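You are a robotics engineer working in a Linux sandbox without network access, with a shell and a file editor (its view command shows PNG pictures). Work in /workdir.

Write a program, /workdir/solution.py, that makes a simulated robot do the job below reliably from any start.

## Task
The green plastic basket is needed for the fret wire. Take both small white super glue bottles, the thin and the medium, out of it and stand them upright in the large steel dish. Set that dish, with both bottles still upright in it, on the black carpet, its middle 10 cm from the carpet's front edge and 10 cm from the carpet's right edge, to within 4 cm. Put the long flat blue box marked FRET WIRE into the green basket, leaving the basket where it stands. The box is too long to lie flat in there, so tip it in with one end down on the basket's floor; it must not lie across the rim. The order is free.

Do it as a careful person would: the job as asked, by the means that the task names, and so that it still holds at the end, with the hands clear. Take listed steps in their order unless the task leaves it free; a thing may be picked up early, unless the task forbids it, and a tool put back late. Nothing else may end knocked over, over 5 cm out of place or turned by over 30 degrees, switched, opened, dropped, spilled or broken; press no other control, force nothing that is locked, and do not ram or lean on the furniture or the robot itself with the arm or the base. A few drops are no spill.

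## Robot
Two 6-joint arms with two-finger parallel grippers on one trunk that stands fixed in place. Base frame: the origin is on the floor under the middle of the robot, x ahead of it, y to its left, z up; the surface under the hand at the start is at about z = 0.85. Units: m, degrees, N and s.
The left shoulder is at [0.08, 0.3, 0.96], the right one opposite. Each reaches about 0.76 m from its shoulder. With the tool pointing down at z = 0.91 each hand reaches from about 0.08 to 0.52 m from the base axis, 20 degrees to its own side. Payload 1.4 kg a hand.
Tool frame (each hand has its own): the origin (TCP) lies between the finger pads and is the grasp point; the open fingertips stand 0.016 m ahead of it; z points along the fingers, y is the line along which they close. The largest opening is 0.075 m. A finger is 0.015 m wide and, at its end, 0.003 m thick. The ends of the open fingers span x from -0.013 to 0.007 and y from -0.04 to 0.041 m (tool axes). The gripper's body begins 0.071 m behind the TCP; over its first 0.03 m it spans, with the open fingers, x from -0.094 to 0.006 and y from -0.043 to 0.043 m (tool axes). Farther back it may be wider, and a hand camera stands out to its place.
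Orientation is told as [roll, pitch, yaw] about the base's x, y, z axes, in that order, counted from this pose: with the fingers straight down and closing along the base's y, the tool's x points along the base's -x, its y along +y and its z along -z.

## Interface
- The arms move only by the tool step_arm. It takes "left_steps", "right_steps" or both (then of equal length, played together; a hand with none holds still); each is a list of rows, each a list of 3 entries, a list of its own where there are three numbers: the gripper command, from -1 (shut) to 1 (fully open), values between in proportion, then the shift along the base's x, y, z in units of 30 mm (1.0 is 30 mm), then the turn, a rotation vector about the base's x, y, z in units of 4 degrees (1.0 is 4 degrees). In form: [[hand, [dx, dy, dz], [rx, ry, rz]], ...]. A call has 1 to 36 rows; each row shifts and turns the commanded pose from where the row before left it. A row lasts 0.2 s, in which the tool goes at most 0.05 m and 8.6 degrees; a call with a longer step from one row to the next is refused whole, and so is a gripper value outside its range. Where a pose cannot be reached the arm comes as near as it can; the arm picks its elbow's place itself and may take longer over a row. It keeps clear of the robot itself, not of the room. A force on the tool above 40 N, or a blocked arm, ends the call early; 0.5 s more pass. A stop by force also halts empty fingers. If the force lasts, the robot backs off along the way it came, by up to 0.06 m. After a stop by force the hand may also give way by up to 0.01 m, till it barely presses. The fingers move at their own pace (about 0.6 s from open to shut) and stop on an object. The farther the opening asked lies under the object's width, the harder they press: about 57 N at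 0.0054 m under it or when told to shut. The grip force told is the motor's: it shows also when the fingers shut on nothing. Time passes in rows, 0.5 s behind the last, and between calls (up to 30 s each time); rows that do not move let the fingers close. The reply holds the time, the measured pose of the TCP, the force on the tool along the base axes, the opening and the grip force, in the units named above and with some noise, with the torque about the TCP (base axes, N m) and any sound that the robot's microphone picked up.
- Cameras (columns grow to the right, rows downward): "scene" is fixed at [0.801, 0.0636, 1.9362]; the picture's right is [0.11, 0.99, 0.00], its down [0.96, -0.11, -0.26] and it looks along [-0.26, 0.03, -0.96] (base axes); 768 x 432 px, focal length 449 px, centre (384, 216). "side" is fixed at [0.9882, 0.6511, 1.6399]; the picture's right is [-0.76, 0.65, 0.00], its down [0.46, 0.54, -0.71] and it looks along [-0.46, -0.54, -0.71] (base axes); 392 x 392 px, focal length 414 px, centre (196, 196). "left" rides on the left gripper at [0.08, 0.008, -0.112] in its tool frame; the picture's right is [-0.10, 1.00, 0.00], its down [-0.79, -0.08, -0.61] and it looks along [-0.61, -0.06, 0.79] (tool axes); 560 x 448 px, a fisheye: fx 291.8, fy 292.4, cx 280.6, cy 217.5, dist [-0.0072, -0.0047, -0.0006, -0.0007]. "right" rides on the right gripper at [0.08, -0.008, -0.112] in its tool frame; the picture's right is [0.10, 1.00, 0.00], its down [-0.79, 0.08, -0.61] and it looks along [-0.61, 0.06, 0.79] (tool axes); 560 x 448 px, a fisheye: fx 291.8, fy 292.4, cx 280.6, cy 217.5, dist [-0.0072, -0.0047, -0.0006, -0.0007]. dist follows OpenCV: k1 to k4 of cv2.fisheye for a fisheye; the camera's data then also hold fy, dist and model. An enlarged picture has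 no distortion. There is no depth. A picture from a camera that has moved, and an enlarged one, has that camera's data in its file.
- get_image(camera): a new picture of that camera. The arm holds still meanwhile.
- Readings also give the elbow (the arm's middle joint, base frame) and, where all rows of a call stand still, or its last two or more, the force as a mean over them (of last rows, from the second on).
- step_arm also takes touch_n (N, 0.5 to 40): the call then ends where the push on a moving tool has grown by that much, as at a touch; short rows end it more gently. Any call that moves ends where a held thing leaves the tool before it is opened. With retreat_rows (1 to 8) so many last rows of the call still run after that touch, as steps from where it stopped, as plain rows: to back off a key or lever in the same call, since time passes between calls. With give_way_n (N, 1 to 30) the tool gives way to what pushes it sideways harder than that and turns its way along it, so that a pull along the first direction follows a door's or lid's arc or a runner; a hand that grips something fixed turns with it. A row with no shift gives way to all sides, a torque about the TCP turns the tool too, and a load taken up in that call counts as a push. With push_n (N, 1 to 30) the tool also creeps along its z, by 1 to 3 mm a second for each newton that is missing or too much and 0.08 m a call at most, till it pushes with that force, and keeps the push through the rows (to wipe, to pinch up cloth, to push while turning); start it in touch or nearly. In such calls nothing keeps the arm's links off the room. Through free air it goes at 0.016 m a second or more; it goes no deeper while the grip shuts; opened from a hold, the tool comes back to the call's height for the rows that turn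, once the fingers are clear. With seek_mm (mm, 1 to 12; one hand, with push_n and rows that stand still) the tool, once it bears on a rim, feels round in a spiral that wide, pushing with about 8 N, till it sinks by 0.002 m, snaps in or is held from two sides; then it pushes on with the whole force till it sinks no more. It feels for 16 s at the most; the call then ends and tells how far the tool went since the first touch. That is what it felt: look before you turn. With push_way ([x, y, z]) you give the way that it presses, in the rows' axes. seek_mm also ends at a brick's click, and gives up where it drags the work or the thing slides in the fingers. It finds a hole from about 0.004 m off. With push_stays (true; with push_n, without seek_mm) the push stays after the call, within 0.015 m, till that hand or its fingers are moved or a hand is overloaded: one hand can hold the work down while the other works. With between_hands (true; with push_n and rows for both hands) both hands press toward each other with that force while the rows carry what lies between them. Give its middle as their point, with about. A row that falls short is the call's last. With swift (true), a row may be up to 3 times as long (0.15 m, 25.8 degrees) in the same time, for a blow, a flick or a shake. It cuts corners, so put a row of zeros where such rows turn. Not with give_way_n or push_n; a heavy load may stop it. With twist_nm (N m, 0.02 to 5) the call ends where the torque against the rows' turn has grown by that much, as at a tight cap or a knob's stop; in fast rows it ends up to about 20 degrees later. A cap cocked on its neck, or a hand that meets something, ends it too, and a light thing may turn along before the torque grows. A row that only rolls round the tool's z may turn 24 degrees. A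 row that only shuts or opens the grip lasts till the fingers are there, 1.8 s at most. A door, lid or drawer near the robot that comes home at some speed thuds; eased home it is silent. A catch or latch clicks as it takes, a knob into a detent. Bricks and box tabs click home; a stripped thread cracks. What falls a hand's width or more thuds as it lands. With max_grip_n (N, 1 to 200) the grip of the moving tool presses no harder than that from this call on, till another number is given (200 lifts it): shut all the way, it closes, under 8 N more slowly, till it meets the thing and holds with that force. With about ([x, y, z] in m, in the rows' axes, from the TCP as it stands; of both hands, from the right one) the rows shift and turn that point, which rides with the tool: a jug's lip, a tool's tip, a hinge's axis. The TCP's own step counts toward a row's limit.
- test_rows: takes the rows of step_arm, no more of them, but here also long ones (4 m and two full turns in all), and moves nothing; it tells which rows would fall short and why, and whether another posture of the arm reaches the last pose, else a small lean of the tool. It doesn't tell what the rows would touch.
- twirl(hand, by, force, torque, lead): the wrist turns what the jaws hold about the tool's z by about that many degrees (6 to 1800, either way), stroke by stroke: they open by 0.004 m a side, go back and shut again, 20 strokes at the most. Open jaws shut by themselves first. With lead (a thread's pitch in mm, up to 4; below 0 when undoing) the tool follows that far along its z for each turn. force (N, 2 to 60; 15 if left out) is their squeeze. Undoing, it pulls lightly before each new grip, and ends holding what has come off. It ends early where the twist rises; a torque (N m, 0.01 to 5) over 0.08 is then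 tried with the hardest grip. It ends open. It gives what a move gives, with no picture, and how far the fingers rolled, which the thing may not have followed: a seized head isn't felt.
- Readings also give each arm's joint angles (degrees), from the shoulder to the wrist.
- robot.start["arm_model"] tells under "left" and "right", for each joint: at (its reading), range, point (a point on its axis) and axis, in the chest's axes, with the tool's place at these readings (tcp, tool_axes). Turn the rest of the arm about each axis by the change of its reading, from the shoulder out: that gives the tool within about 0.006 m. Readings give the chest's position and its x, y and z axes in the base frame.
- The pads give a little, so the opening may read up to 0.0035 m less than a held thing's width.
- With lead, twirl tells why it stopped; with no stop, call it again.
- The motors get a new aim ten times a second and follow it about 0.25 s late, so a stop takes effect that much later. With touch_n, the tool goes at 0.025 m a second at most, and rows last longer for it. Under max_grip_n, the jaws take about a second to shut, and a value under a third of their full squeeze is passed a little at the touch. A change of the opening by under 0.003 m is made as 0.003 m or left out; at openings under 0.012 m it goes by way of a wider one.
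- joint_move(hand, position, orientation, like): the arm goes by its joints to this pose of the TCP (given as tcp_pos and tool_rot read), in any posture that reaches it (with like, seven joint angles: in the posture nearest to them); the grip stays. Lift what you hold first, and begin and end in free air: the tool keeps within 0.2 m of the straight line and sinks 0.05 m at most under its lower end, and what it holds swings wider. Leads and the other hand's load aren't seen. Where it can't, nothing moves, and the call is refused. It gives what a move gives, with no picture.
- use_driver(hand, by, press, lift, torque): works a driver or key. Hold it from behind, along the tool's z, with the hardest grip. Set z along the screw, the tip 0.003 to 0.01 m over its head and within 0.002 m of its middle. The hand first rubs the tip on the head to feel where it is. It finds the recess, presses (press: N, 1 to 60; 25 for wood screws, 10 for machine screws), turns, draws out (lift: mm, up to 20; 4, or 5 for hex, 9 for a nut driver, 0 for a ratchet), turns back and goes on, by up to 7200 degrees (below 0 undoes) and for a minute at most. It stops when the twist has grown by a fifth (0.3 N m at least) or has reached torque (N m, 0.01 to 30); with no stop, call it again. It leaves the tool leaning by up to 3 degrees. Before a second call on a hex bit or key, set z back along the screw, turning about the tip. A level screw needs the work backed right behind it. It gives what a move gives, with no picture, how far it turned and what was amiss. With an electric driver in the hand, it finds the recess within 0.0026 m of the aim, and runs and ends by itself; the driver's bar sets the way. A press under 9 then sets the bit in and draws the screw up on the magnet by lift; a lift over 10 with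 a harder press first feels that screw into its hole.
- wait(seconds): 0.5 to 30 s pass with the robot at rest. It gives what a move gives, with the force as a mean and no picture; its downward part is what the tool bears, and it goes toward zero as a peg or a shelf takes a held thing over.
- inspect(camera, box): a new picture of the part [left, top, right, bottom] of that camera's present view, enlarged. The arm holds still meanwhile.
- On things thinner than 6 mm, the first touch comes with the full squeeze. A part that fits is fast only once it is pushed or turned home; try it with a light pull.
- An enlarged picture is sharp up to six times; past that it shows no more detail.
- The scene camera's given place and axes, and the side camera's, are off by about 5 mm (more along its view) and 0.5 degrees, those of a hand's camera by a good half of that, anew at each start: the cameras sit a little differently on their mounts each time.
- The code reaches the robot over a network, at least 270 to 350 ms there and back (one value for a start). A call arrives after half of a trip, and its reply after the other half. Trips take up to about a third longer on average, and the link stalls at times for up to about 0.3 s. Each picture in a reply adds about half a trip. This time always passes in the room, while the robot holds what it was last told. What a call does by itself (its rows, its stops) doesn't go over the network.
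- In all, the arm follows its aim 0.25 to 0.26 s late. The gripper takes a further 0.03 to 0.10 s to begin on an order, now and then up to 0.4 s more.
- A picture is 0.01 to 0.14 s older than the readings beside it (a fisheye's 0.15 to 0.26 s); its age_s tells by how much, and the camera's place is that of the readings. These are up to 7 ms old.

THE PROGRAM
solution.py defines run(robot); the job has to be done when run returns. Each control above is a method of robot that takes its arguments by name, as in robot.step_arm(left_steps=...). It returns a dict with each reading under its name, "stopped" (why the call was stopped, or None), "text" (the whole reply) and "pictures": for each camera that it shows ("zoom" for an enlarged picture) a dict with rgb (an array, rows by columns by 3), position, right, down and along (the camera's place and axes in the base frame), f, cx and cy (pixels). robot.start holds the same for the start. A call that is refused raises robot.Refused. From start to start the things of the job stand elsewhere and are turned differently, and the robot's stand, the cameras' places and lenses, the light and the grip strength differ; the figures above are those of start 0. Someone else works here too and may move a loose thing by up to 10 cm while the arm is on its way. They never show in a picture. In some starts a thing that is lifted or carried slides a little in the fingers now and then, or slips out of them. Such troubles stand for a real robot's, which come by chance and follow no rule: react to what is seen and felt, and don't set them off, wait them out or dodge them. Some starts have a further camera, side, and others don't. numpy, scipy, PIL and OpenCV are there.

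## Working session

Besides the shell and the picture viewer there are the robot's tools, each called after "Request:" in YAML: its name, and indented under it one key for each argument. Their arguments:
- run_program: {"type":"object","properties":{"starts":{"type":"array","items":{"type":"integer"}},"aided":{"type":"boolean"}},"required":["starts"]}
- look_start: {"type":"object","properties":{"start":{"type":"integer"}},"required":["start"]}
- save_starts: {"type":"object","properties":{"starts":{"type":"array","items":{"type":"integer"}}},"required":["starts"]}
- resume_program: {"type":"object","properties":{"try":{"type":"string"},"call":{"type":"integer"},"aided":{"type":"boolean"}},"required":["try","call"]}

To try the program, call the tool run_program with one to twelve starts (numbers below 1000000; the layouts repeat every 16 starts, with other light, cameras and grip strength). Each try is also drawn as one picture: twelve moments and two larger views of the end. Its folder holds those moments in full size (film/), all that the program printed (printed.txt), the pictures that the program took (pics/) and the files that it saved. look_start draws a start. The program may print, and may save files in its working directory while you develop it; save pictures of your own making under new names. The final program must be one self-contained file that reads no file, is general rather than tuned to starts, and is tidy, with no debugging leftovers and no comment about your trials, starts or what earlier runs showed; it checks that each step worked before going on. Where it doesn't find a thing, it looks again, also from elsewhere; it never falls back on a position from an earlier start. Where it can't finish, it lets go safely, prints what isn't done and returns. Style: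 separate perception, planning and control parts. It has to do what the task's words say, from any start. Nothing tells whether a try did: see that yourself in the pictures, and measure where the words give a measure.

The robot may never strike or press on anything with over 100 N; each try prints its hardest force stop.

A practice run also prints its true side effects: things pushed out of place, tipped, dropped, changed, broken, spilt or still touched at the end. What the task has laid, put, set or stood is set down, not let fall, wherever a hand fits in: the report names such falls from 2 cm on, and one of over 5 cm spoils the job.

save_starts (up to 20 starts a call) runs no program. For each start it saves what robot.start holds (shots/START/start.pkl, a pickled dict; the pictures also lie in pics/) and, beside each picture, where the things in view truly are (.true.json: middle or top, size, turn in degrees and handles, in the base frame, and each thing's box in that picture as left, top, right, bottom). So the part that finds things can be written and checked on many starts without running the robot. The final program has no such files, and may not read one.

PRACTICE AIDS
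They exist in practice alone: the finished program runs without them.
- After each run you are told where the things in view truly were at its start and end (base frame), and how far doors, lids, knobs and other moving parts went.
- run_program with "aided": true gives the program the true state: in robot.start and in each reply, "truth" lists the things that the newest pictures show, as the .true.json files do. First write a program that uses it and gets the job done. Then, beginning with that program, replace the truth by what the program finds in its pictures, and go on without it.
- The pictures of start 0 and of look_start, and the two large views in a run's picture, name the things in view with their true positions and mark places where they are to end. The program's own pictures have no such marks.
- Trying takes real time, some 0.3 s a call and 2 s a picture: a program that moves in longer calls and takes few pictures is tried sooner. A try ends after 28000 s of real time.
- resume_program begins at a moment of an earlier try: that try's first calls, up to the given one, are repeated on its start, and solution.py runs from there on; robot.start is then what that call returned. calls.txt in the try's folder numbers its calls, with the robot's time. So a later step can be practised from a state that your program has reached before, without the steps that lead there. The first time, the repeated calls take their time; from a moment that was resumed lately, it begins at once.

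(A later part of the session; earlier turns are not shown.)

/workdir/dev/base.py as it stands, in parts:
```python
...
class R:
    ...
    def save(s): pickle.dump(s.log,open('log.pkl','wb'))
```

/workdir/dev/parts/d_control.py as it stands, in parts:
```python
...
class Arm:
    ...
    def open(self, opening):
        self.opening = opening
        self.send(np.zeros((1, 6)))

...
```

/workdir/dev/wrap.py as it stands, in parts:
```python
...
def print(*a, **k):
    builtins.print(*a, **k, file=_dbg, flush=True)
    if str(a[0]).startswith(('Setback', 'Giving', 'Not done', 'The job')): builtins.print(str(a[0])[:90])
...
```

```bash
cd /workdir && cat dev/build.sh && ls dev && cat dev/parts/c_planning.py | sed -n 1,420p
```

```text
cd /workdir/dev
cat parts/a_common.py parts/b_perception.py parts/b2_finding.py > ../solution.py
printf '\n\n' >> ../solution.py
cat parts/c_planning.py parts/d_control.py parts/e_task.py >> ../solution.py
[ "$1" = final ] || cat wrap.py $2 >> ../solution.py
python3 -m py_compile ../solution.py && wc -l ../solution.py
aided_task.py
ak.py
base.py
build.sh
build_aided.sh
cam.py
e1.py
e2.py
e3.py
e4.py
e5.py
ed.py
err.pkl
final_a.py
h_cands.py
kin.py
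lab.py
m16.py
mc.py
moves.py
p1.py
p2.py
p3.py
p4.py
p5.py
p6.py
parts
parts_mc
parts_v10
parts_v11
parts_v12
parts_v13
parts_v9
q1.py
q2.py
q3.py
q4.py
q5.py
q6.py
r44.pkl
sol_030.py
sol_037.py
sol_047.py
summ.py
t1.py
t10.py
t11.py
t12.py
t13.py
t14.py
t15.py
t16.py
t17.py
t18.py
t19.py
t2.py
t20.py
t21.py
t22.py
t23.py
t24.py
t25.py
t26.py
t27.py
t28.py
t29.py
t3.py
t30.py
t31.py
t32.py
t33.py
t34.py
t35.py
t36.py
t4.py
t5.py
t6.py
t7.py
t8.py
t9.py
topple.pkl
v1.py
v2.py
v3.py
v4.py
v5.py
v6.py
v7.py
wrap.py
x_drop.py
x_h.py
x_probe.py
x_reach.py
x_res.py
x_rim.py
x_shut.py
x_slip.py
x_swing.py
x_tmp.py
x_unreach.py
# ======================================================================================
# Planning: kinematics, clearance, grasps and paths
# ======================================================================================

BOTTLE_OPENING, DISH_OPENING, BOX_OPENING, BOX_RELEASE_OPENING = 0.043, 0.036, 0.075, 0.06
DISH_FLARE = 20 * DEG
DISH_CARRY_HEIGHT = 0.022
EMPTY_CAUTION, FILLED_CAUTION = 0.7, 2.5
NEAR_REACH, FAR_REACH = 0.48, 0.56


class Kinematics:
    """Closed-form kinematics of one arm, measured off the robot's arm model.

    The six angles are heading, shoulder, elbow bend, wrist pitch, wrist yaw and roll.
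    """

    LEAST_BEND, STEADY_BEND = 12 * DEG, 26 * DEG

    def __init__(self, model, chest):
        moving = [i for i, (low, high) in enumerate(model["range"]) if high > low]
        at, ranges = np.radians(model["at"])[moving], np.radians(model["range"])[moving]
        point, axis = np.array(model["point"])[moving] + chest, np.array(model["axis"])[moving]
        tool = Pose(np.array(model["tcp"]) + chest, np.array(model["tool_axes"]).T)
        wrist = point[5] + axis[5] * ((point[4] - point[5]) @ axis[5])
        self.base = np.array([point[0, X], point[0, Y], point[1, Z]])
        self.offset, self.upper = length(point[1] - self.base), length(point[2] - point[1])
        self.fore, self.neck = length(point[3] - point[2]), length(wrist - point[3])
        self.wrist, self.zero = tool.rot.T @ (wrist - tool.pos), np.zeros(6)
        self.shunned = []
        back = -tool.rot[:, Z]
        sense = np.sign([axis[0, Z], 1, 1, 1, axis[4] @ np.cross(axis[3], back), axis[5] @ back])
        self.limits = np.sort(self.joints(tool)[:, None] + sense[:, None] * (ranges - at[:, None]))
        self.limits[2, 0] = self.LEAST_BEND

    def adjusted(self, errors):
        """The same arm with twelve errors: a shift of its base, one of its tool and an offset in each joint."""
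        other = copy(self)
        other.base, other.wrist, other.zero = self.base + errors[:3], self.wrist - errors[3:6], errors[6:]
        return other

    def joints(self, tool):
        """Joint angles for tool poses; a pose out of reach gets a negative elbow bend."""
        wrist = tool.pos + tool.rot @ self.wrist - self.base
        heading = np.arctan2(wrist[..., Y], wrist[..., X])
        rot = turn(Z, -heading) @ tool.rot @ TOOL_DOWN
        pitch = np.arctan2(rot[..., X, Z], rot[..., Z, Z])
        yaw = np.arcsin(np.clip(-rot[..., Y, Z], -1, 1))
        roll = np.arctan2(rot[..., Y, X], rot[..., Y, Y])
        out = length(wrist[..., :2]) - self.offset + self.neck * np.sin(pitch)
        up = wrist[..., Z] + self.neck * np.cos(pitch)
        cosine = (out**2 + up**2 - self.upper**2 - self.fore**2) / (2 * self.upper * self.fore)
        bend = np.arccos(np.clip(cosine, -1, 1)) - np.maximum(cosine - 1, 0)
        shoulder = np.arctan2(out, up) - np.arctan2(self.fore * np.sin(bend), self.upper + self.fore * np.cos(bend))
        return np.stack([heading, shoulder, bend, np.pi + pitch - shoulder - bend, yaw, roll], -1) - self.zero

    def steadied(self, joints):
        """The same with the wrist drawn in if the arm is nearly straight, as its readings are then unsteady."""
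        return joints + np.maximum(self.STEADY_BEND - joints[..., 2:3], 0) * [0, -0.5, 1, -0.5, 0, 0]

    def nearest(self, tool):
        """Steady joint angles within their ranges; at a limit the orientation gives way before the place does."""
        for _ in range(6):
            joints = np.clip(self.steadied(self.joints(tool)), *(self.limits + [DEG, -DEG]).T)
            tool = Pose(tool.pos, self.tool(joints).rot)
        return joints

    def tool(self, joints):
        heading, shoulder, bend, nod, yaw, roll = np.moveaxis(joints + self.zero, -1, 0)
        pitch = shoulder + bend + nod - np.pi
        out = self.upper * np.sin(shoulder) + self.fore * np.sin(shoulder + bend) - self.neck * np.sin(pitch)
        up = self.upper * np.cos(shoulder) + self.fore * np.cos(shoulder + bend) - self.neck * np.cos(pitch)
        rot = turn(Z, heading) @ turn(Y, pitch) @ turn(X, yaw) @ turn(Z, roll) @ TOOL_DOWN
        wrist = vec((out + self.offset) * np.cos(heading), (out + self.offset) * np.sin(heading), up)
        return Pose(self.base + wrist - rot @ self.wrist, rot)

    def spare(self, joints):
        """The angle by which the tightest joint stays inside its range."""
        return np.minimum(joints - self.limits[:, 0], self.limits[:, 1] - joints).min(-1)

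    def reach(self, *tools):
        """The least spare angle over several poses, or several arrays of poses."""
        return np.min(np.broadcast_arrays(*[self.spare(self.joints(tool)) for tool in tools]), 0)

    def disliked(self, tool):
        """A penalty for poses near those at which this arm has failed before."""
        apart = [length(self.joints(tool) - joints) for joints in self.shunned]
        return 2 * sum(shortfall(angle, 40 * DEG) for angle in apart)

    def lift(self, joints, height):
        """A path that lifts the tool straight up as far as it reaches, and then by the shoulder."""
        tool = self.tool(joints)
        straight = self.joints(line(tool, tool.shifted(height * UP)))
        beyond = (self.spare(straight) < DEG) | (straight[:, 2] < self.STEADY_BEND)
        straight = straight[:max(1, np.argmax(np.append(beyond, True)))]
        missing = tool.pos[Z] + height - self.tool(straight[-1]).pos[Z]
        swung = self.steadied(straight[-1]) - [0, missing / length(tool.pos - self.base), 0, 0, 0, 0]
        return np.concatenate([straight, joint_line(straight[-1], swung)[1:]])

    @property
    def parked(self):
        """Joint angles that swing the arm aside, out of the scene camera's way."""
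        return np.radians([np.sign(self.base[Y]) * 80, 5, 85, 65, 0, 0])


def in_hand(thing, grip):
    """The balls of a held thing in the tool frame; grip is the tool's pose on the thing."""
    return balls(grip.inverse().place(thing.BALLS[:, :3]), thing.BALLS[:, 3])


def from_shoulders(arms, places):
    """The distance from places to the nearer shoulder."""
    return np.min([length(places - kin.base) for kin in arms.values()], 0)


def shortfall(value, ample):
    """A rating that is 0 where a value is ample and falls, ever faster, to -1 where it is nil."""
    return -np.maximum(1 - value / ample, 0) ** 2


def reach_merit(spare):
    return np.where(spare > 3 * DEG, 2 * shortfall(spare, 18 * DEG), -np.inf)


def rate(kin, room, shape, *tools, ground=True):
    """Merit of arrays of tool poses that belong together; minus infinity if one is impossible."""
    rating = reach_merit(kin.reach(*tools)) + kin.disliked(tools[0])
    able = np.isfinite(rating)
    if able.any():
        gap = np.min([room.clearance(tool[able], shape, ground) for tool in tools], 0)
        rating[able] += np.where(gap > -0.007, 5 * shortfall(gap, 0.015) + 2000 * np.minimum(gap, 0), -np.inf)
    return rating


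def joint_line(*stops):
    """Closely spaced joint angles along straight lines through the given ones."""
    parts = [stops[0][None]]
    for a, b in zip(stops, stops[1:]):
        parts.append(np.linspace(a, b, int(abs(b - a).max() / (1.5 * DEG)) + 2)[1:])
    return np.concatenate(parts)


def free_path(kin, room, shape, start, end):
    """The lowest joint path from start to end that stays well clear of everything, or None."""
    ends = kin.tool(np.array([start, end]))
    end_gaps = room.clearance(ends, shape)
    heights = (0, 0.02, 0.04, 0.07, 0.11, 0.16)
    for ample, leeway in ((0.025, 0.003), (0.015, 0.006), (0.008, 0.012)):
        for first, last in sorted(zip(*grid(heights, heights)), key=sum):
            rise, fall = kin.lift(start, first), kin.lift(end, last)[::-1]
            path = np.concatenate([rise, joint_line(rise[-1], fall[0])[1:-1], fall])
            tools = kin.tool(path)
            from_ends = length((tools.pos[:, None] - ends.pos)[..., :2])
            needed = np.minimum(ample, (end_gaps - leeway + 0.2 * from_ends).min(-1))
            if (room.clearance(tools, shape) > needed).all():
                return path
    return None


@dataclass
class Transfer:
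    """One arm takes a thing at start by a grip (the tool's pose on it) and sets it at goal."""

    side: str
    grip: Pose
    opening: float
    start: Pose
    goal: Pose
    merit: float
    route: Pose = None


def best_of(plans):
    return max((plan for plan in plans if plan and np.isfinite(plan.merit)), key=lambda plan: plan.merit, default=None)


def lift_height(room, thing):
    """How far a thing has to rise to clear the walls round it."""
    foot = thing.pose.place(thing.BALLS[:, :3])[:, Z].min() - 0.003
    walls = [vessel.pose.pos[Z] + vessel.HEIGHT for vessel in room.vessels
             if vessel.encloses(thing.pose.place(thing.BALLS[:, :3])).any()]
    return max(walls + [foot + 0.02]) + 0.016 - foot


# ---- bottles -------------------------------------------------------------------------

SPOT_ANGLES = np.arange(0, 360, 20) * DEG
SPOTS = vec(0.029 * np.cos(SPOT_ANGLES), 0.029 * np.sin(SPOT_ANGLES), Dish.FLOOR)


def bottle_grip(height, heading, pitch):
    return Pose(height * UP, turn(Z, heading) @ turn(Y, -pitch) @ TOOL_DOWN)


def bottle_approach(tool):
    """Where the hand looks on its way to a bottle: well above the nozzle, then beside it."""
    return tool.backed(0.04).raised(0.07), tool.raised(0.04)


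def bottle_descent(tool):
    """Where a held bottle waits above its place: well above the dish's rim, then just above it."""
    return tool.backed(0.03).shifted(0.055 * UP), tool.shifted(0.045 * UP)


def bottle_grips(arms, room, bottle):
    """For each arm and each way of holding a bottle, the best heading; as transfers without a goal."""
    if bottle.upright:
        holds = grid([0.048], [0.0], [BOTTLE_OPENING], np.arange(20, 56, 5) * DEG)
    else:
        holds = grid([0.036, 0.05], [0.0, 0.006], [BOTTLE_OPENING, 0.037], np.arange(-150, 151, 10) * DEG)
    others, alone = room.without(bottle), Room(room.carpet, [Bottle(Pose())])
    plans = []
    for height, back, opening, pitch in zip(*holds):
        grips, shape = bottle_grip(height, np.arange(0, 360, 5) * DEG, pitch).backed(back), Hand.shape(opening)
        if alone.clearance(grips[0], shape, ground=False) < 0.003:
            continue
        tools = bottle.pose @ grips
        poses = tools, tools.raised(0.02), *bottle_approach(tools), tools.shifted(lift_height(room, bottle) * UP)
        liking = (-0.8 * abs(abs(pitch) - 30 * DEG) - 40 * back - 100 * (BOTTLE_OPENING - opening)
                  - 5 * bottle.upright * max(pitch - 45 * DEG, 0))
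        for side, kin in arms.items():
            rating = rate(kin, others, shape, *poses) + liking
            plans.append(Transfer(side, grips[rating.argmax()], opening, bottle.pose, None, rating.max()))
    return sorted((plan for plan in plans if np.isfinite(plan.merit)), key=lambda plan: -plan.merit)


def filling_merits(arms, room, bottles, places):
    """How well the bottles can be taken, in the given order, and stood in a dish at each place."""
    spots = Pose(places[:, None] + Dish.FLOOR * UP, turn(Z, np.arange(0, 360, 20) * DEG))
    total = np.zeros(len(places))
    for bottle in bottles:
        best, plans, room = np.full(len(places), -np.inf), bottle_grips(arms, room, bottle), room.without(bottle)
        for plan in plans:
            kin, tools = arms[plan.side], spots[best < plan.merit] @ plan.grip
            rating = np.minimum(rate(kin, room, Hand.BODY, tools), reach_merit(kin.reach(*bottle_descent(tools))))
            best[best < plan.merit] = np.maximum(best[best < plan.merit], plan.merit + rating.max(-1))
        total += best
    return total


def filling_merit(arms, room, bottles, places):
    """The same for the better order."""
    return np.max([filling_merits(arms, room, order, places) for order in permutations(bottles)], 0)


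def bottle_goals(kin, room, dish, grip, opening):
    """Poses for standing a bottle in the dish, by spot (rows) and heading, and their merits."""
    goals = Pose((dish.pose.pos + SPOTS)[:, None], turn(Z, np.arange(0, 360, 15) * DEG))
    tools = goals @ grip
    rating = rate(kin, room, Hand.shape(opening), tools, *bottle_descent(tools), bottle_approach(tools)[0])
    gap = room.without(dish).clearance(goals[:, 0], Bottle.BALLS, ground=False)
    return goals, rating + np.where(gap > 0.006, 3 * shortfall(gap, 0.03), -np.inf)[:, None]


def spot_merits(arms, room, dish, second_to_come):
    """How well a bottle on each spot leaves room for the hand that carries the dish, and for the second bottle."""
    merits = np.zeros(len(SPOTS))
    carry = plan_dish_to_goal(arms, room.without(*room.all(Bottle)), dish)
    if carry:
        tool = carry.start @ carry.grip
        way, shape = line(tool, *dish_approach(tool)[::-1]), Hand.shape(DISH_OPENING)
        for index, spot in enumerate(SPOTS):
            standing = Room(room.carpet, [Bottle(Pose(dish.pose.pos + spot))])
            merits[index] = 2 * shortfall(standing.clearance(way, shape, ground=False).min(), 0.028)
    if not second_to_come:
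        return merits
    usual, ahead = bottle_grip(0.048, 0.0, 35 * DEG), []
    for spot in SPOTS:
        later = room.without(*room.all(Bottle)).plus(Bottle(Pose(dish.pose.pos + spot)))
        ahead.append(max((bottle_goals(kin, later, dish, usual, BOTTLE_OPENING)[1].max(-1) + merits).max()
                         for kin in arms.values()))
    return merits + np.maximum(ahead, -10)


def with_bottle_goal(arms, room, plan, dish, spots):
    """The transfer with the best goal in the dish for its grip."""
    goals, rating = bottle_goals(arms[plan.side], room, dish, plan.grip, plan.opening)
    rating += spots[:, None]
    return replace(plan, goal=goals[np.unravel_index(rating.argmax(), rating.shape)], merit=plan.merit + rating.max())


def plan_bottle(arms, room, bottle, dish, spots):
    """The best way to stand a bottle in the dish."""
    best = None
    for plan in bottle_grips(arms, room, bottle):
        if best is None or plan.merit + spots.max() > best.merit:
            best = best_of([best, with_bottle_goal(arms, room.without(bottle), plan, dish, spots)])
    return best


def open_places(room, bare):
    """The bare places at which something of the dish's size would stay clear of the things."""
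    return bare[room.clearance(Pose(bare), Dish.BALLS, ground=False) > 0.012]


def relay_goals(kin, room, plan, places):
    """Poses for standing a held bottle up or laying it down, and their merits.

    It is laid so that the next grip can stand it up or, failing that, near enough to be turned further.
    """
    index, heading = grid(np.arange(len(places)), np.arange(0, 360, 30) * DEG)
    standing = Pose(places[index], turn(Z, heading))
    index, swerve = grid(np.arange(len(places)), np.arange(-120, 121, 20) * DEG)
    inward, pointing = kin.base - places[index], plan.grip.rot[:, Z]
    bed = Pose(places[index] + Bottle.LENGTH / 2 * UP, turn(Z, np.arctan2(inward[:, Y], inward[:, X]) + swerve))
    lying = bed @ Pose([-0.045, 0, 0], turn(Y, np.pi / 2) @ turn(Z, -np.arctan2(pointing[Y], pointing[X])))
    again = bed @ Pose([0, 0, 0.005], turn(Y, 35 * DEG) @ TOOL_DOWN)
    regrip = np.maximum(rate(kin, room, Hand.shape(BOTTLE_OPENING), again, *bottle_approach(again), ground=False),
                        -4 - 20 * length(inward))
    for goals, later in ((standing, 0.0), (lying, regrip - 0.5 * abs(swerve) - 1)):
        tools = goals @ plan.grip
        rating = rate(kin, room, Hand.shape(plan.opening), tools, *bottle_descent(tools), *bottle_approach(tools))
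        yield goals, rating + later - 4 * length(goals.pos - plan.start.pos)


def plan_bottle_relay(arms, room, bottle, dish, spots, bare, further=True):
    """Put a bottle on a bare place from which it can be stood in the dish, if need be by a further relay.

    The merit counts those steps, too.
    """
    others = room.without(bottle)
    places = open_places(others, bare)
    plans = []
    for plan in bottle_grips(arms, room, bottle)[:20] if len(places) else ():
        for goals, rating in relay_goals(arms[plan.side], others, plan, places):
            plans.append(replace(plan, goal=goals[rating.argmax()], merit=plan.merit + rating.max()))
    best, later = None, others.without(*(other for other in others.all(Bottle) if not other.stands_in(dish)))
    for plan in sorted(plans, key=lambda plan: -plan.merit)[:6]:
        if np.isfinite(plan.merit) and (best is None or plan.merit + spots.max() > best.merit + 4):
            relayed = Bottle(plan.goal)
            onward = plan_bottle(arms, later.plus(relayed), relayed, dish, spots)
            if onward is None and further and not relayed.upright:
                onward = plan_bottle_relay(arms, later.plus(relayed), relayed, dish, spots, bare, further=False)
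            best = best_of([best, onward and replace(plan, merit=plan.merit + onward.merit)])
    return best


def hindrance(arms, room, bottle, other):
    """How much harder another thing makes it to take a bottle."""
    def ease(scene):
        return max((plan.merit for plan in bottle_grips(arms, scene, bottle)), default=-40)

    return ease(room.without(other)) - ease(room)


# ---- the dish ------------------------------------------------------------------------

DISH_TILTS = np.arange(0, 56, 5) * DEG
DISH_YAWS = np.arange(0, 360, 10) * DEG


def dish_grip(tilt, sense):
    """A pinch on the wall at the dish's +x side, tilted along the wall by tilt.

    The wall is met by the middle of the widening pads, so that the dish does not swing as they shut.
    """
    rot = turn(Y, DISH_FLARE) @ turn(Z, -sense * np.pi / 2) @ turn(Y, -tilt) @ TOOL_DOWN
    tip = rot @ np.array([Hand.FRONT_EDGE, 0, Hand.TIP])
    z = Dish.FLOOR + 0.005 - tip[Z]
    middle = 0.0042 * (1 - tilt / (60 * DEG))
    return Pose([Dish.wall_radius(z), np.sign(rot[Y, X]) * middle, z], rot)


def dish_approach(tool):
    """Where the hand looks on its way to the dish's wall: well above the rim, then just above it."""
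    return tool.backed(0.065).shifted(0.03 * UP), tool.backed(0.03).shifted(0.018 * UP)


def dish_stations(kin, room, grip, places):
    """Merit of gripping the dish at each place (rows), from each direction (columns)."""
    tools = Pose(places[:, None], turn(Z, DISH_YAWS)) @ grip
    return rate(kin, room, Hand.shape(DISH_OPENING), tools, *dish_approach(tools), tools.shifted(0.03 * UP))


def overflight(room, ways):
    """The risk of carrying the dish over other things, along each of several ways."""
    below, strides = vec(ways[..., X], ways[..., Y], BENCH_Z + 0.007), length(np.gradient(ways, axis=1))
    return sum((30 if isinstance(thing, Basket) else 10) * (thing.distance(below) < Dish.FOOT_RADIUS) * strides
               for thing in room.things).sum(-1) if room.things else np.zeros(len(ways))


def dish_route(kin, room, grip, start, end, caution):
    """Poses along which the dish goes low from start to end, round what is in the way.

    Returns the route and its risk, or None. It is a risk to pass over other things or toward the
    bench's front edge; height and length count by caution.
    """
    shape = np.vstack([Hand.shape(Dish.WALL), in_hand(Dish, grip)])
    lowest = max(start.pos[Z], end.pos[Z]) + DISH_CARRY_HEIGHT
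    a, b = vec(*start.pos[:2], lowest), vec(*end.pos[:2], lowest)
    share = np.linspace(0, 1, 31)[:, None]
    across, along = grid(np.arange(-0.4, 0.41, 0.04), [-0.4, 0, 0.4])
    bows = across[:, None] * np.cross(UP, b - a) / max(length(b - a), 1e-3) + along[:, None] * (b - a)
    places = a + share * (b - a) + 2 * share * (1 - share) * bows[:, None]
    routes = Pose(places, turn(Z, start.yaw + share[:, 0] * wrapped(end.yaw - start.yaw)))
    routes = routes[kin.reach(routes @ grip).min(-1) > 2 * DEG]
    if not len(routes.pos):
        return None
    tools = routes @ grip
    end_gaps = room.clearance(tools[0, [0, -1]], shape)
    needed = np.minimum(0.016, (end_gaps - 0.002 + 0.15 * length(routes.pos[..., None, :] - [a, b])).min(-1))
    rises = np.zeros(needed.shape)
    blocked = np.ones(needed.shape, bool)
    for rise in (0.0, 0.007, 0.015, 0.025, 0.04, 0.06, 0.085, 0.12):
        rises[blocked] = rise
        blocked[blocked] = room.clearance(tools[blocked].shifted(rise * UP), shape) < needed[blocked]
    apart = length(routes.pos[:, :, None] - routes.pos[:, None])
    rises = np.maximum((rises[:, None] - 0.5 * np.maximum(apart - 0.02, 0)).max(-1), 0)
    risk = overflight(room, routes.pos) + caution * 0.8 * length(np.diff(routes.pos, axis=1)).sum(-1)
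    routes = routes.shifted(rises[..., None] * UP)
    spare = kin.reach(routes @ grip).min(-1)
    frontward = min(a[X], b[X]) - routes.pos[..., X].min(-1)
    risk += caution * 25 * rises.max(-1) + 80 * frontward - 1.5 * shortfall(spare, 10 * DEG)
    risk[blocked.any(-1) | (spare < 2 * DEG)] = np.inf
    return (routes[risk.argmin()], risk.min()) if np.isfinite(risk.min()) else None


def last_landing(room, route):
    """The index of a route's last pose from which the dish could go straight down."""
    below = vec(route.pos[:, X], route.pos[:, Y], BENCH_Z + 0.007)
```

```bash
cd /workdir && python -c "
from PIL import Image
fs=['04_120s','05_142s','06_161s','07_191s']
ims=[Image.open(f'runs/051_start290/film/{f}.png').convert('RGB') for f in fs]
w,h=ims[0].size
M=Image.new('RGB',(2*w,2*h))
for i,im in enumerate(ims): M.paste(im,((i%2)*w,(i//2)*h))
M.save('/tmp/m290.png'); print(M.size)
"
```

```text
(1280, 800)
```

View /tmp/m290.png

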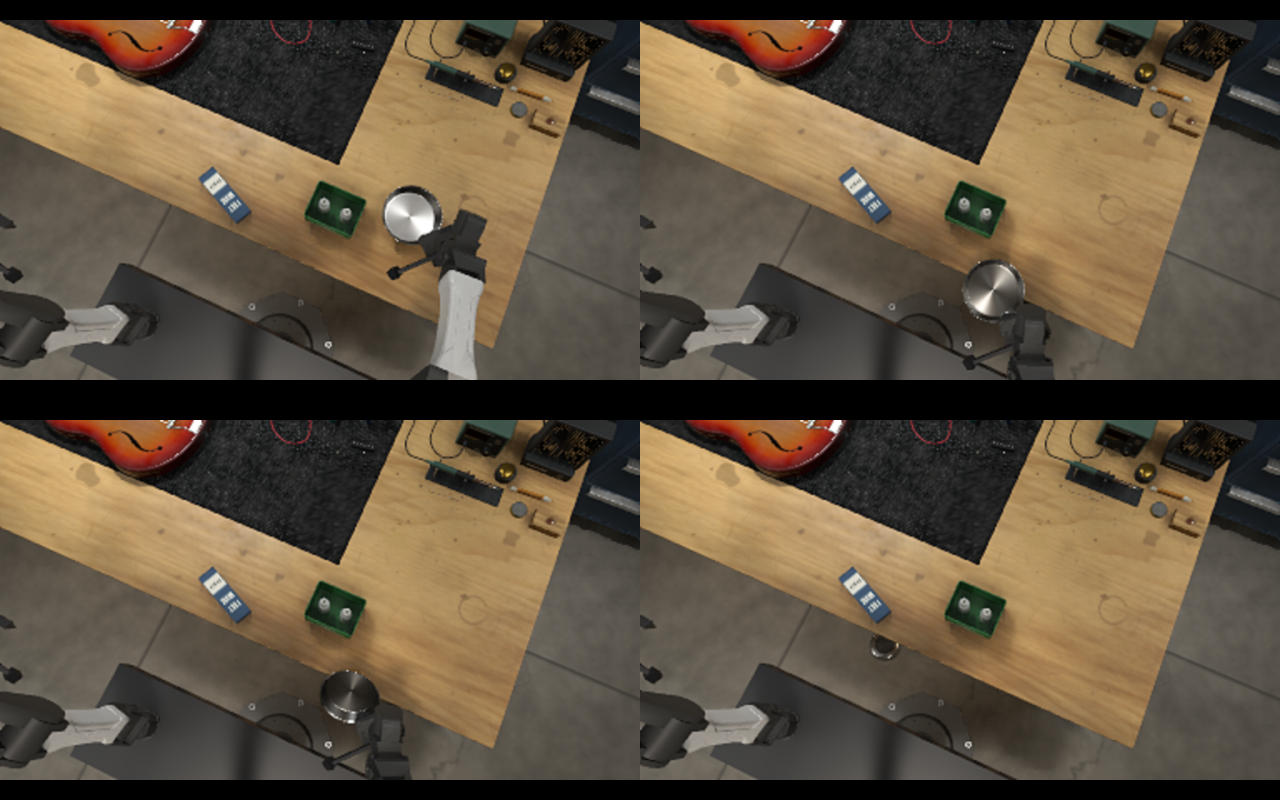

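```bash
cd /workdir && sed -n 420,500p dev/parts/c_planning.py && grep -n "def bare_places" -A40 dev/parts/*.py | cut -d- -f3- 
```

```text
    below = vec(route.pos[:, X], route.pos[:, Y], BENCH_Z + 0.007)
    clear = [all(thing.distance(place) > Dish.RIM_RADIUS for thing in room.things) for place in below]
    return max(np.flatnonzero(clear), default=0)


def dish_options(arms):
    """Every arm with every grip on the dish, and how much that grip is liked."""
    for side, kin in arms.items():
        for tilt, sense in zip(*grid(DISH_TILTS, (-1, 1))):
            yield side, kin, dish_grip(tilt, sense), -1.5 * abs(tilt - 15 * DEG)


def plan_dish(arms, room, dish, places, bonus, caution, tries=8):
    """The best way to carry the dish with what is in it to one of the places, each with its bonus."""
    around, away = room.without(dish), room.without(*room.group(dish))
    swing = abs(wrapped(DISH_YAWS[:, None] - DISH_YAWS))
    plans = []
    for side, kin, grip, liking in dish_options(arms):
        at_end = dish_stations(kin, away, grip, places) + bonus[:, None]
        if np.isfinite(at_end).any():
            at_start = dish_stations(kin, around, grip, dish.pose.pos[None])[0]
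            total = at_start[:, None, None] + at_end - 0.3 * swing[:, None] + liking
            first, place, last = np.unravel_index(total.argmax(), total.shape)
            start = Pose(dish.pose.pos, turn(Z, DISH_YAWS[first]))
            goal = Pose(places[place], turn(Z, DISH_YAWS[last]))
            plans.append(Transfer(side, grip, DISH_OPENING, start, goal, total.max()))
    best = None
    for plan in sorted(plans, key=lambda plan: -plan.merit)[:tries]:
        if np.isfinite(plan.merit) and (best is None or plan.merit > best.merit):
            found = dish_route(arms[plan.side], away, plan.grip, plan.start, plan.goal, caution)
            if found:
                best = best_of([best, replace(plan, route=found[0], merit=plan.merit - found[1])])
    return best


def goal_places(arms, carpet):
    """The goal, and places a little short of it that are easier to reach, with a penalty each."""
    short = np.arange(0.005, 0.026, 0.005)
    places, penalties = [carpet.goal[None]], [[0.0]]
    for kin in arms.values():
        inward = vec(*(kin.base - carpet.goal)[:2])
        places.append(carpet.goal + short[:, None] * inward / length(inward))
        penalties.append(-(short / 0.016) ** 2)
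    return np.vstack(places), np.concatenate(penalties)


def plan_dish_to_goal(arms, room, dish, tries=8):
    return plan_dish(arms, room, dish, *goal_places(arms, room.carpet), FILLED_CAUTION, tries)


def plan_dish_staging(arms, room, dish, bare, caution):
    """Carry the dish to one of the bare places from which it can be filled and taken to the goal.

    The merit counts the filling and the way on to the goal, too.
    """
    bottles, load = room.all(Bottle), room.group(dish)[1:]
    around, later = room.without(dish, *load), room.without(dish, *bottles)
    places = open_places(around, bare[length(bare - dish.pose.pos) > 0.05])
    comfort = (filling_merit(arms, around, [bottle for bottle in around.all(Bottle) if bottle.upright], places)
               + 3 * shortfall(around.clearance(Pose(places), Dish.BALLS, ground=False), 0.04))
    for fallen in (bottle for bottle in bottles if not bottle.upright):
        comfort -= 30 * np.maximum(from_shoulders(arms, places) - NEAR_REACH, 0)
        if fallen not in load:
            comfort += 12 * shortfall(fallen.distance(places) - Dish.RIM_RADIUS, 0.1)
    places, comfort = places[np.isfinite(comfort)], comfort[np.isfinite(comfort)]
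    if not len(places):
        return None
    goals, penalties = goal_places(arms, room.carpet)
    onward, hither = np.full((2, len(places)), -np.inf)
    for _, kin, grip, liking in dish_options(arms):
        at_goal = (dish_stations(kin, later, grip, goals).max(-1) + penalties).max()
        at_start = dish_stations(kin, room.without(dish), grip, dish.pose.pos[None]).max()
        if np.isfinite(max(at_goal, at_start)):
            between = dish_stations(kin, later, grip, places).max(-1) + liking
            onward, hither = np.maximum(onward, between + at_goal), np.maximum(hither, between + at_start)
    promise = comfort + onward + hither - 1.5 * length(places - room.carpet.goal)
    for end in (dish.pose.pos, room.carpet.goal):
        promise -= 0.5 * overflight(later, np.linspace(places, end, 20, axis=1))
    plans = []
    while np.isfinite(promise).any() and len(plans) < 14:
        index = promise.argmax()
dev/parts/b2_finding.py:175:def bare_places(view, carpet, dish):
    """Places where there is room for the dish, wholly on the bench or wholly on the carpet."""
    depth = carpet.depth(BENCH_MAP)
    plain = np.where(depth > 0, colour_map(view, "dark"), colour_map(view, "wood"))
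    plain = (ndimage.gaussian_filter(plain, 1.5) > 0.6) | (abs(depth) < 0.008)
    plain |= length(BENCH_MAP[..., :2] - dish.xy) < Dish.RIM_RADIUS + 0.018
    free = ndimage.distance_transform_edt(np.pad(plain, 1))[1:-1, 1:-1] * MAP_STEP
    usable = ((free > Dish.RIM_RADIUS + 0.014) & (abs(depth) > Dish.FOOT_RADIUS + 0.008))[::6, ::6]
    places = BENCH_MAP[::6, ::6][usable]
    return vec(places[:, X], places[:, Y], carpet.ground(places))


# ---- the hand's own camera -----------------------------------------------------------

SEARCH_SPREADS = np.array([[0.007, 0.007, 0.005, 0.04, 0.04, 0.04], [0.018, 0.018, 0.01, 0.06, 0.06, 0.06]])


def ball_hull(shape):
    """Points whose hull holds a shape of balls."""
    return np.vstack([shape[:, :3] + np.outer(shape[:, 3], way) for way in np.vstack([np.eye(3), -np.eye(3)])])


def scatter(spread, count):
    return np.random.default_rng(0).normal(size=(count, len(spread))) * spread


def measure_hand(view, reading, expected, spread, things, vessels):
    """The tool's true pose, from where its camera sees things whose places are known.

    Returns that pose and how clearly the first of the things shows.
    """
    mount = reading.inverse() @ view.camera

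    def arrange(values):
        camera = expected.nudged(values) @ mount
        return [(view, thing, camera, [vessel for vessel in vessels if vessel is not thing]) for thing in things]

    fit = Fit(arrange, spread, np.zeros(6))
    values, _ = fit.best(scatter(spread, 4000), 0.004, 6)
    return expected.nudged(values), fit.traces(values)[0].quality()
```

```bash
cd /workdir && cat dev/parts/b2_finding.py && cat dev/wrap.py
```

```text
# ---- finding things on the bench -----------------------------------------------------

MAP_STEP = 0.004
BENCH_MAP = vec(*np.meshgrid(np.arange(0.24, 0.9, MAP_STEP), np.arange(-0.64, 0.76, MAP_STEP), indexing="ij"), BENCH_Z)
WHOLE, SURE, LIKELY = 0.89, 0.75, 0.6
CHANCE_SCORE = 0.045


@dataclass
class Find:
    thing: object = None
    score: float = -np.inf
    quality: float = 0.0


def best_find(finds):
    return max(finds, key=lambda find: find.score, default=Find())


def colour_map(view, colour, height=0.0):
    """A colour class laid out over the bench, as if it all lay at this height."""
    return view.sample(view.colour(colour) * view.free, view.project(BENCH_MAP + height * UP))


def peaks(heights, places, count):
    """The places of a map's highest peaks."""
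    tops = (heights == ndimage.maximum_filter(heights, 13)) & (heights > 0)
    return places[tops][np.argsort(-heights[tops])[:count]]


def patches(view, colour, height, size, count):
    """The places where patches of a colour, of about this size, stand out the most."""
    share = colour_map(view, colour, height)
    near, wide = (ndimage.gaussian_filter(share, width / MAP_STEP) for width in (size / 3, size))
    return peaks(near - wide - 0.03, BENCH_MAP, count)


def around(place, reach, step, yaws=(0.0,), tips=(0.0,)):
    """Rows of x, y, yaw and tipping angle that cover the ground round a place."""
    offsets = np.arange(-reach, reach + step / 2, step)
    return np.column_stack(grid(place[X] + offsets, place[Y] + offsets, yaws, tips))


def resting(kind, values, floor):
    """A thing that stands at x, y and yaw and is then tipped up about its -x edge."""
    x, y, yaw, tip = np.moveaxis(values, -1, 0)
    half = Pose([kind.LENGTH / 2, 0, 0])
    edge = Pose(vec(x, y), turn(Z, yaw)) @ half.inverse()
    return kind(edge.shifted(vec(0, 0, floor(edge.pos))) @ Pose(rot=turn(Y, -tip)) @ half)


def locate(view, kind, starts, floor, vessels=(), blur=0.002, tipping=False):
    """Fit a thing that rests on the floor, from many starts; unless tipping, each keeps its slope."""
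    if not len(starts):
        return Find()
    fit = Fit(lambda values: [(view, resting(kind, values, floor), view.camera, vessels)],
              [0.01, 0.01, 0.15, 0.15 if tipping else 1e-6])
    values, score = fit.best(starts, blur, 10 if tipping else 4)
    return Find(resting(kind, values, floor), score, fit.traces(values)[0].quality(0.001 + 0.008 * kind.LENGTH))


def possible(kind, starts, room, propped):
    """The starts at which a thing would not reach into another and, if so asked, lean on one."""
    if len(starts) > 4000:
        return np.vstack([possible(kind, part, room, propped) for part in np.array_split(starts, 2)])
    poses = resting(kind, starts, room.floor).pose
    gap = room.clearance(poses.shifted(0.002 * UP), kind.BALLS, ground=False)
    if propped:
        raised = kind.BALLS[:, X if kind is Box else Z] > (-0.04 if kind is Box else 0.025)
        gap = np.where(room.clearance(poses, kind.BALLS[raised], ground=False) < 0.007, gap, -1)
    return starts[gap > -0.004]


def find_carpet(view):
    def corner(values):
        x, y, yaw = np.moveaxis(values, -1, 0)
        return Carpet(Pose(vec(x, y, BENCH_Z + CARPET_THICKNESS), turn(Z, yaw)))

    fit = Fit(lambda values: [(view, corner(values), view.camera, ())], [0.02, 0.02, 0.1])
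    starts = grid(np.arange(0.36, 0.85, 0.014), np.arange(-0.55, 0.55, 0.014), np.arange(-24, 25, 6) * DEG)
    values, score = fit.best(np.column_stack(starts), 0.008)
    return Find(corner(values), score, fit.traces(values)[0].quality(0.003))


def basket_spots(view):
    return patches(view, "green", 0.04, 0.14, 2)


def dish_spots(view):
    places = BENCH_MAP[::2, ::2]
    scores = [Trace(view, Dish(Pose(row)), view.camera).score(0.004) for row in places]
    return peaks(np.array(scores), places, 3)


def box_spots(view):
    return patches(view, "blue", 0.02, 0.12, 2)


def bottle_spots(view, room):
    places = patches(view, "pale", 0.014, 0.04, 30)
    for thing in room.things:
        places = places[thing.distance(places + 0.014 * UP) > 0.012]
    return places[:6]


def find_basket(view, room, place):
    return locate(view, Basket, around(place, 0.04, 0.005, np.arange(0, 180, 6) * DEG), room.carpet.ground, blur=0.003)


def find_dish(view, room, place):
    return locate(view, Dish, around(place, 0.018, 0.003), room.carpet.ground)


def find_box(view, room, place):
    """The box lies flat, slopes up on something or lies across a rim, where all its outline must show."""
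    headings = np.arange(0, 360, 5) * DEG
    starts = around(place, 0.056, 0.004, headings[:36])
    finds = [locate(view, Box, possible(Box, starts, room, False), room.floor, room.vessels, 0.003)]
    if any(length(thing.xy - place[:2]) < 0.17 for thing in room.things):
        starts = possible(Box, around(place, 0.084, 0.006, headings[::2], np.arange(12, 56, 6) * DEG), room, True)
        finds.append(locate(view, Box, starts, room.floor, room.vessels, 0.003, tipping=True))
    for vessel in room.vessels:
        if length(vessel.xy - place[:2]) < 0.09:
            top = vessel.pose.pos[Z] + vessel.HEIGHT
            across = locate(view, Box, around(vessel.xy, 0.048, 0.004, headings[:36]), lambda _: top, blur=0.003)
            if across.quality > WHOLE:
                finds.append(across)
    return best_find(finds)


def find_standing_bottle(view, room, place):
    return locate(view, Bottle, possible(Bottle, around(place, 0.06, 0.003), room, False), room.floor, room.vessels)


def find_bottle(view, room, place):
    """A bottle stands, lies or leans on something; among so many poses, a weak fit is taken for chance."""
    headings = np.arange(0, 360, 10) * DEG
    lying = possible(Bottle, around(place, 0.09, 0.006, headings, [90 * DEG]), room, False)
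    leaning = possible(Bottle, around(place, 0.078, 0.006, headings, np.arange(20, 85, 8) * DEG), room, True)
    finds = [find_standing_bottle(view, room, place), locate(view, Bottle, lying, room.floor, room.vessels, 0.003),
             locate(view, Bottle, leaning, room.floor, room.vessels, 0.003, tipping=True)]
    return best_find(find for find in finds if find.score > CHANCE_SCORE)


def with_bottles(room, sites, find, least):
    """The room with its missing bottles, each from the site (a view and a place) where one shows best."""
    while sites and len(room.all(Bottle)) < 2:
        finds = [find(view, room, place) for view, place in sites]
        sites = [site for site, found in zip(sites, finds) if found.quality > least]
        if sites:
            room = room.plus(best_find(found for found in finds if found.quality > least).thing)
    return room


def completed(room, other, doubt):
    """A room with its missing things taken from another look.

    As cameras differ, each is shifted by as much as the nearest thing that both looks show; a bottle
    within doubt of a known one is that one. What was found near a vessel before the vessel is dropped.
    """
    pairs = [(room.one(kind), other.one(kind)) for kind in (Basket, Dish, Box) if room.one(kind) and other.one(kind)]
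    room = Room(other.carpet, room.things)
    for thing in other.things:
        ours, theirs = min(pairs, key=lambda pair: length(pair[1].xy - thing.xy), default=(thing, thing))
        new, known = replace(thing, pose=thing.pose.shifted(vec(*(ours.xy - theirs.xy)))), room.all(type(thing))
        if not known and thing in other.vessels:
            room = room.without(*(near for near in room.all(Box, Bottle) if length(near.xy - new.xy) < 0.18))
        if not known or isinstance(new, Bottle) and len(known) == 1 and length(known[0].middle - new.middle) > doubt:
            room = room.plus(new)
    return room


def bare_places(view, carpet, dish):
    """Places where there is room for the dish, wholly on the bench or wholly on the carpet."""
    depth = carpet.depth(BENCH_MAP)
    plain = np.where(depth > 0, colour_map(view, "dark"), colour_map(view, "wood"))
    plain = (ndimage.gaussian_filter(plain, 1.5) > 0.6) | (abs(depth) < 0.008)
    plain |= length(BENCH_MAP[..., :2] - dish.xy) < Dish.RIM_RADIUS + 0.018
    free = ndimage.distance_transform_edt(np.pad(plain, 1))[1:-1, 1:-1] * MAP_STEP
    usable = ((free > Dish.RIM_RADIUS + 0.014) & (abs(depth) > Dish.FOOT_RADIUS + 0.008))[::6, ::6]
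    places = BENCH_MAP[::6, ::6][usable]
    return vec(places[:, X], places[:, Y], carpet.ground(places))


# ---- the hand's own camera -----------------------------------------------------------

SEARCH_SPREADS = np.array([[0.007, 0.007, 0.005, 0.04, 0.04, 0.04], [0.018, 0.018, 0.01, 0.06, 0.06, 0.06]])


def ball_hull(shape):
    """Points whose hull holds a shape of balls."""
    return np.vstack([shape[:, :3] + np.outer(shape[:, 3], way) for way in np.vstack([np.eye(3), -np.eye(3)])])


def scatter(spread, count):
    return np.random.default_rng(0).normal(size=(count, len(spread))) * spread


def measure_hand(view, reading, expected, spread, things, vessels):
    """The tool's true pose, from where its camera sees things whose places are known.

    Returns that pose and how clearly the first of the things shows.
    """
    mount = reading.inverse() @ view.camera

    def arrange(values):
        camera = expected.nudged(values) @ mount
        return [(view, thing, camera, [vessel for vessel in vessels if vessel is not thing]) for thing in things]

    fit = Fit(arrange, spread, np.zeros(6))
    values, _ = fit.best(scatter(spread, 4000), 0.004, 6)
    return expected.nudged(values), fit.traces(values)[0].quality()


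def measure_grip(view, reading, kind, grip):
    """The tool's pose on a held thing, which may have slid or swung between the pads."""
    def held(values):
        return Pose(values[..., :3], turn(Y, values[..., 3])) @ grip.inverse()

    spread = np.array([0.01, 0.002, 0.006, 0.2])
    fit = Fit(lambda values: [(view, kind(reading @ held(values)), view.camera, ())], spread, np.zeros(4))
    values, _ = fit.best(scatter(spread, 2000), 0.002)
    return held(values).inverse(), fit.traces(values)[0].quality()


class Eyes:
    """Takes pictures and finds the things in them."""

    SEARCHES = ((Basket, basket_spots, find_basket), (Dish, dish_spots, find_dish), (Box, box_spots, find_box))

    def __init__(self, robot):
        self.robot = robot
        self.balances = {name: View(picture).bench_balance() for name, picture in robot.start["pictures"].items()}

    def overview(self, camera):
        return View(self.robot.get_image(camera=camera)["pictures"][camera], self.balances[camera])

    def hand_view(self, side, reading, opening, load=None):
        """The hand camera's view, without the hand itself and the balls of its load."""
        view, fingers = self.overview(side), Hand.fingers(opening)
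        hidden = [ball_hull(fingers[fingers[:, Y] < 0]), ball_hull(fingers[fingers[:, Y] > 0]), Hand.BODY_CORNERS]
        for points in hidden + ([] if load is None else [ball_hull(load)]):
            view.hide(reading.place(points), 5)
        return view

    def close_up(self, camera, overview, place):
        """An enlarged view of the ground round a place."""
        centre, half = overview.project(place + 0.03 * UP), 0.125 * overview.scale(place)
        height, width = overview.free.shape
        corners = np.array([centre.real, centre.imag]) + [[-half], [half]]
        box = np.clip(corners, 0, [width, height]).astype(int)
        if "dist" in overview.picture or np.diff(box, axis=0).min() < 20:
            return overview
        return View(self.robot.inspect(camera=camera, box=box.ravel().tolist())["pictures"]["zoom"], overview.balance)

    def confirms(self, thing):
        """Whether a fixed camera sees enough of a thing, partly hidden as it may be, at its place."""
        for camera in [name for name in ("scene", "side") if name in self.balances]:
            view = self.close_up(camera, self.overview(camera), thing.pose.pos)
            starts = around(thing.pose.pos, 0.006 if camera == "scene" else 0.018, 0.003, [thing.pose.yaw])
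            found = locate(view, type(thing), starts, lambda _: thing.pose.pos[Z])
            if found.quality > 0.4:
                return True
        return False

    def search(self, camera, overview, carpet):
        """The room as this camera shows it; the carpet is looked for only if it is not known yet."""
        if carpet is None:
            found = find_carpet(overview)
            if found.quality < LIKELY:
                return Room(None, [])
            carpet = found.thing
        room, sites = Room(carpet, []), []
        for kind, spots, find in self.SEARCHES:
            for place in spots(overview):
                view = self.close_up(camera, overview, place)
                found = find(view, room, place)
                if found.quality > (0.5 if kind is Basket else LIKELY):
                    room = room.plus(found.thing)
                    if kind is not Box:
                        sites.append((view, found.thing.pose.pos))
                    break
        room = with_bottles(room, sites, find_standing_bottle, SURE)
        if len(room.all(Bottle)) < 2:
            sites += [(self.close_up(camera, overview, place), place) for place in bottle_spots(overview, room)]
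            room = with_bottles(room, sites, find_bottle, LIKELY)
        return room


# ---------------- dev wrapper ----------------
import pickle, time, sys, builtins
np.set_printoptions(precision=3, suppress=True, linewidth=200)
LOG = []
_dbg = open('debug.txt', 'w'); _steps = open('steps.txt', 'w')
def print(*a, **k):
    builtins.print(*a, **k, file=_dbg, flush=True)
    if str(a[0]).startswith(('Setback', 'Giving', 'Not done', 'The job')): builtins.print(str(a[0])[:90])
BAL = {}
def _brief(truth):
    return ' | '.join(f"{t['name'][:4]} {t['centre']} y{t['yaw']:.0f} t{t['tilt']}" for t in truth or [] if 'centre' in t and any(n in t['name'] for n in ('glue bottle', 'steel', 'battery box', 'fret'))).replace(', ', ' ')
class Spy:
    def __init__(s, robot): s.r = robot; s.start = robot.start; s.Refused = robot.Refused; s.tag = ''; s.n = 0; s.last = None
    def step_arm(s, **k):
        s.n += 1; r = s.r.step_arm(**k); side = 'left' if 'left_steps' in k else 'right'; s.last = r.get('truth')
        f = sys._getframe(1); names = []
        while f and f.f_code.co_name not in ('work', 'run'):
            if f.f_code.co_name not in ('send', '_send2', 'follow', 'trace', 'g', 'glide'): names.append(f.f_code.co_name)
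            f = f.f_back
        builtins.print(s.n, side[0], '<'.join(names[:3]), len(k[side + '_steps']), 't%.0f' % r['time_s'], np.array(r[side + '_tcp_pos']), 'w%.4f' % r[side + '_grip_width'], 'F', np.array(r[side + '_force']).round(0), (r['stopped'] or '')[:70], '#', _brief(s.last), file=_steps, flush=True)
        if 'out of reach' in r['text']: print('   REACH call', s.n, '<'.join(names[:3]), [l for l in r['text'].splitlines() if 'out of reach' in l][0][:200])
        if r['stopped']: print('   STOP call', s.n, '<'.join(names[:3]), r['stopped'][:75], 'w', r[side + '_grip_width'])
        return r
    def keep(s, reply, name, **k):
        p = dict(reply['pictures'][name]); p['rgb'] = cv2.imencode('.png', p['rgb'])[1]
        LOG.append(dict(tag=s.tag, camera=name, pic=p, truth=reply.get('truth'), call=s.n, **k)); return reply
    def get_image(s, camera): s.n += 1; return s.keep(s.r.get_image(camera=camera), camera)
    def inspect(s, camera, box): s.n += 1; return s.keep(s.r.inspect(camera=camera, box=box), 'zoom')
    def truth(s, tag):
        if s.last: print('   TRUE', tag, _brief(s.last))
def _wrap(cls, name, before=None, after=None):
    f = getattr(cls, name) if cls else globals()[name]
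    def g(*a, **k):
        if before: before(*a, **k)
        r = f(*a, **k)
        if after: after(r, *a, **k)
        return r
    setattr(cls, name, g) if cls else globals().__setitem__(name, g)
def _told(r, job):
    print('SURVEY call', SPY.n, ' '.join('%s%s%s' % (t.NAME[:3], t.xy, '' if t.pose.rot[2, 2] > .999 else 't%.0f' % np.degrees(np.arccos(t.pose.rot[2, 2]))) for t in job.room.things), 'goal', job.room.carpet.goal[:2])
    LOG.append(dict(tag='room', camera='', bare=job.bare, errors=job.calibration.values, things=[(type(t).__name__, np.array(t.pose.pos), np.array(t.pose.rot)) for t in job.room.things + [job.room.carpet]]))
    for e in LOG[::-1]:
        if e['camera'] == 'scene':
            if e['truth']: print('   TRUE', _brief(e['truth']))
            break
def _plan(step, job):
    if not step: return
    thing, plan = step; a = plan.start @ plan.grip; b = plan.goal @ plan.grip; k = job.arms[plan.side].kin
    print('PLAN', thing.NAME, plan.side, 'merit %.2f' % plan.merit, 'open', plan.opening, 'tilt %.0f' % np.degrees(np.arccos(-a.rot[2, 2])), np.degrees(k.joints(a)).round(), '->', plan.goal.pos, 't%.0f' % np.degrees(np.arccos(min(1, plan.goal.rot[2, 2]))), np.degrees(k.joints(b)).round(), '' if plan.route is None else 'top %.3f' % plan.route.pos[:, 2].max(), 'cpu %.0f' % time.process_time())
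_seen = {}
def _measured(r, view, reading, expected, spread, things, vessels): _seen.update(r=r, d=expected.nudge_to(r[0]), spread=spread)
def _aligned(r, job, arm, target, *a, **k):
    e = arm.reading.nudge_to(_seen['r'][0])
    print('   align', target.NAME, 'ok' if r else 'NO', (e[:3] * 1000).round(), np.degrees(e[3:]).round(1), 'change %.1f' % (1000 * length(_seen['d'][:3])), 'q %.2f' % _seen['r'][1], 'left %.1f' % (1000 * length(arm.tool.pos - _seen['r'][0].pos)))
    LOG[-1].update(tag='align ' + target.NAME, reading=(np.array(arm.reading.pos), np.array(arm.reading.rot)), width=arm.width, side=arm.side, ok=r,
                   error=(e[:3], e[3:]), things=[(type(t).__name__, np.array(t.pose.pos), np.array(t.pose.rot)) for t in job.room.things])
def _gripped(r, view, reading, kind, grip):
    d = grip.inverse().nudge_to(r[0].inverse()); print('   grip', (d[:3] * 1000).round(1), np.degrees(d[4]).round(1), 'q %.2f' % r[1])
_wrap(Job, 'survey', lambda j: setattr(SPY, 'tag', 'survey'), _told)
_wrap(Job, 'work', lambda j: BAL.update(j.eyes.balances))
_wrap(Job, 'choose', None, _plan)
_wrap(Job, 'sees', None, _aligned)
_wrap(None, 'measure_hand', None, _measured)
_wrap(None, 'measure_grip', None, _gripped)
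_wrap(Eyes, 'confirms', None, lambda r, *a: print('   confirms', r))
_wrap(Arm, 'shut', None, lambda r, a, f: (print('   width', a.width), SPY.truth('shut')))
_wrap(Arm, 'feel_down', lambda a, *x, **k: a.opening == 0 and SPY.truth('above'), lambda r, a, s, *x, **k: (print('   borne at %.4f' % (a.tool.pos[2] - s.pos[2] + .014)), a.opening == 0 and SPY.truth('down')))
_wrap(Job, 'withdraw', lambda j: SPY.truth('setback'))
_wrap(Job, 'put_back', lambda j, a, *x: print('   PUT BACK', repr(sys.exc_info()[1])[:80], a.width))
CMD = []; _cmd = {}
_send = Arm.send
def _send2(arm, steps, **k):
    c = _cmd.get(arm.side, arm.reading); before = arm.nominal.joints(c)
    for row in steps: c = c.nudged(row)
    _cmd[arm.side] = c
    try: _send(arm, steps, **k)
    except Setback:
        _cmd[arm.side] = arm.reading; CMD.append(None); raise
    CMD.append(dict(n=SPY.n, side=arm.side, cmd=arm.nominal.joints(c), before=before, joints=arm.joints, lead=arm.lead, width=arm.width, opening=arm.opening, pos=np.array(arm.reading.pos), cpos=np.array(c.pos)))
Arm.send = _send2
_run = run
def run(robot):
    global SPY
    SPY = Spy(robot)
    try: _run(SPY)
    finally:
        pickle.dump(CMD, open('cmd.pkl', 'wb'))
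        LOG.append(dict(tag='end', camera='', balances=BAL))
        pickle.dump(LOG, open('log.pkl', 'wb'))
```

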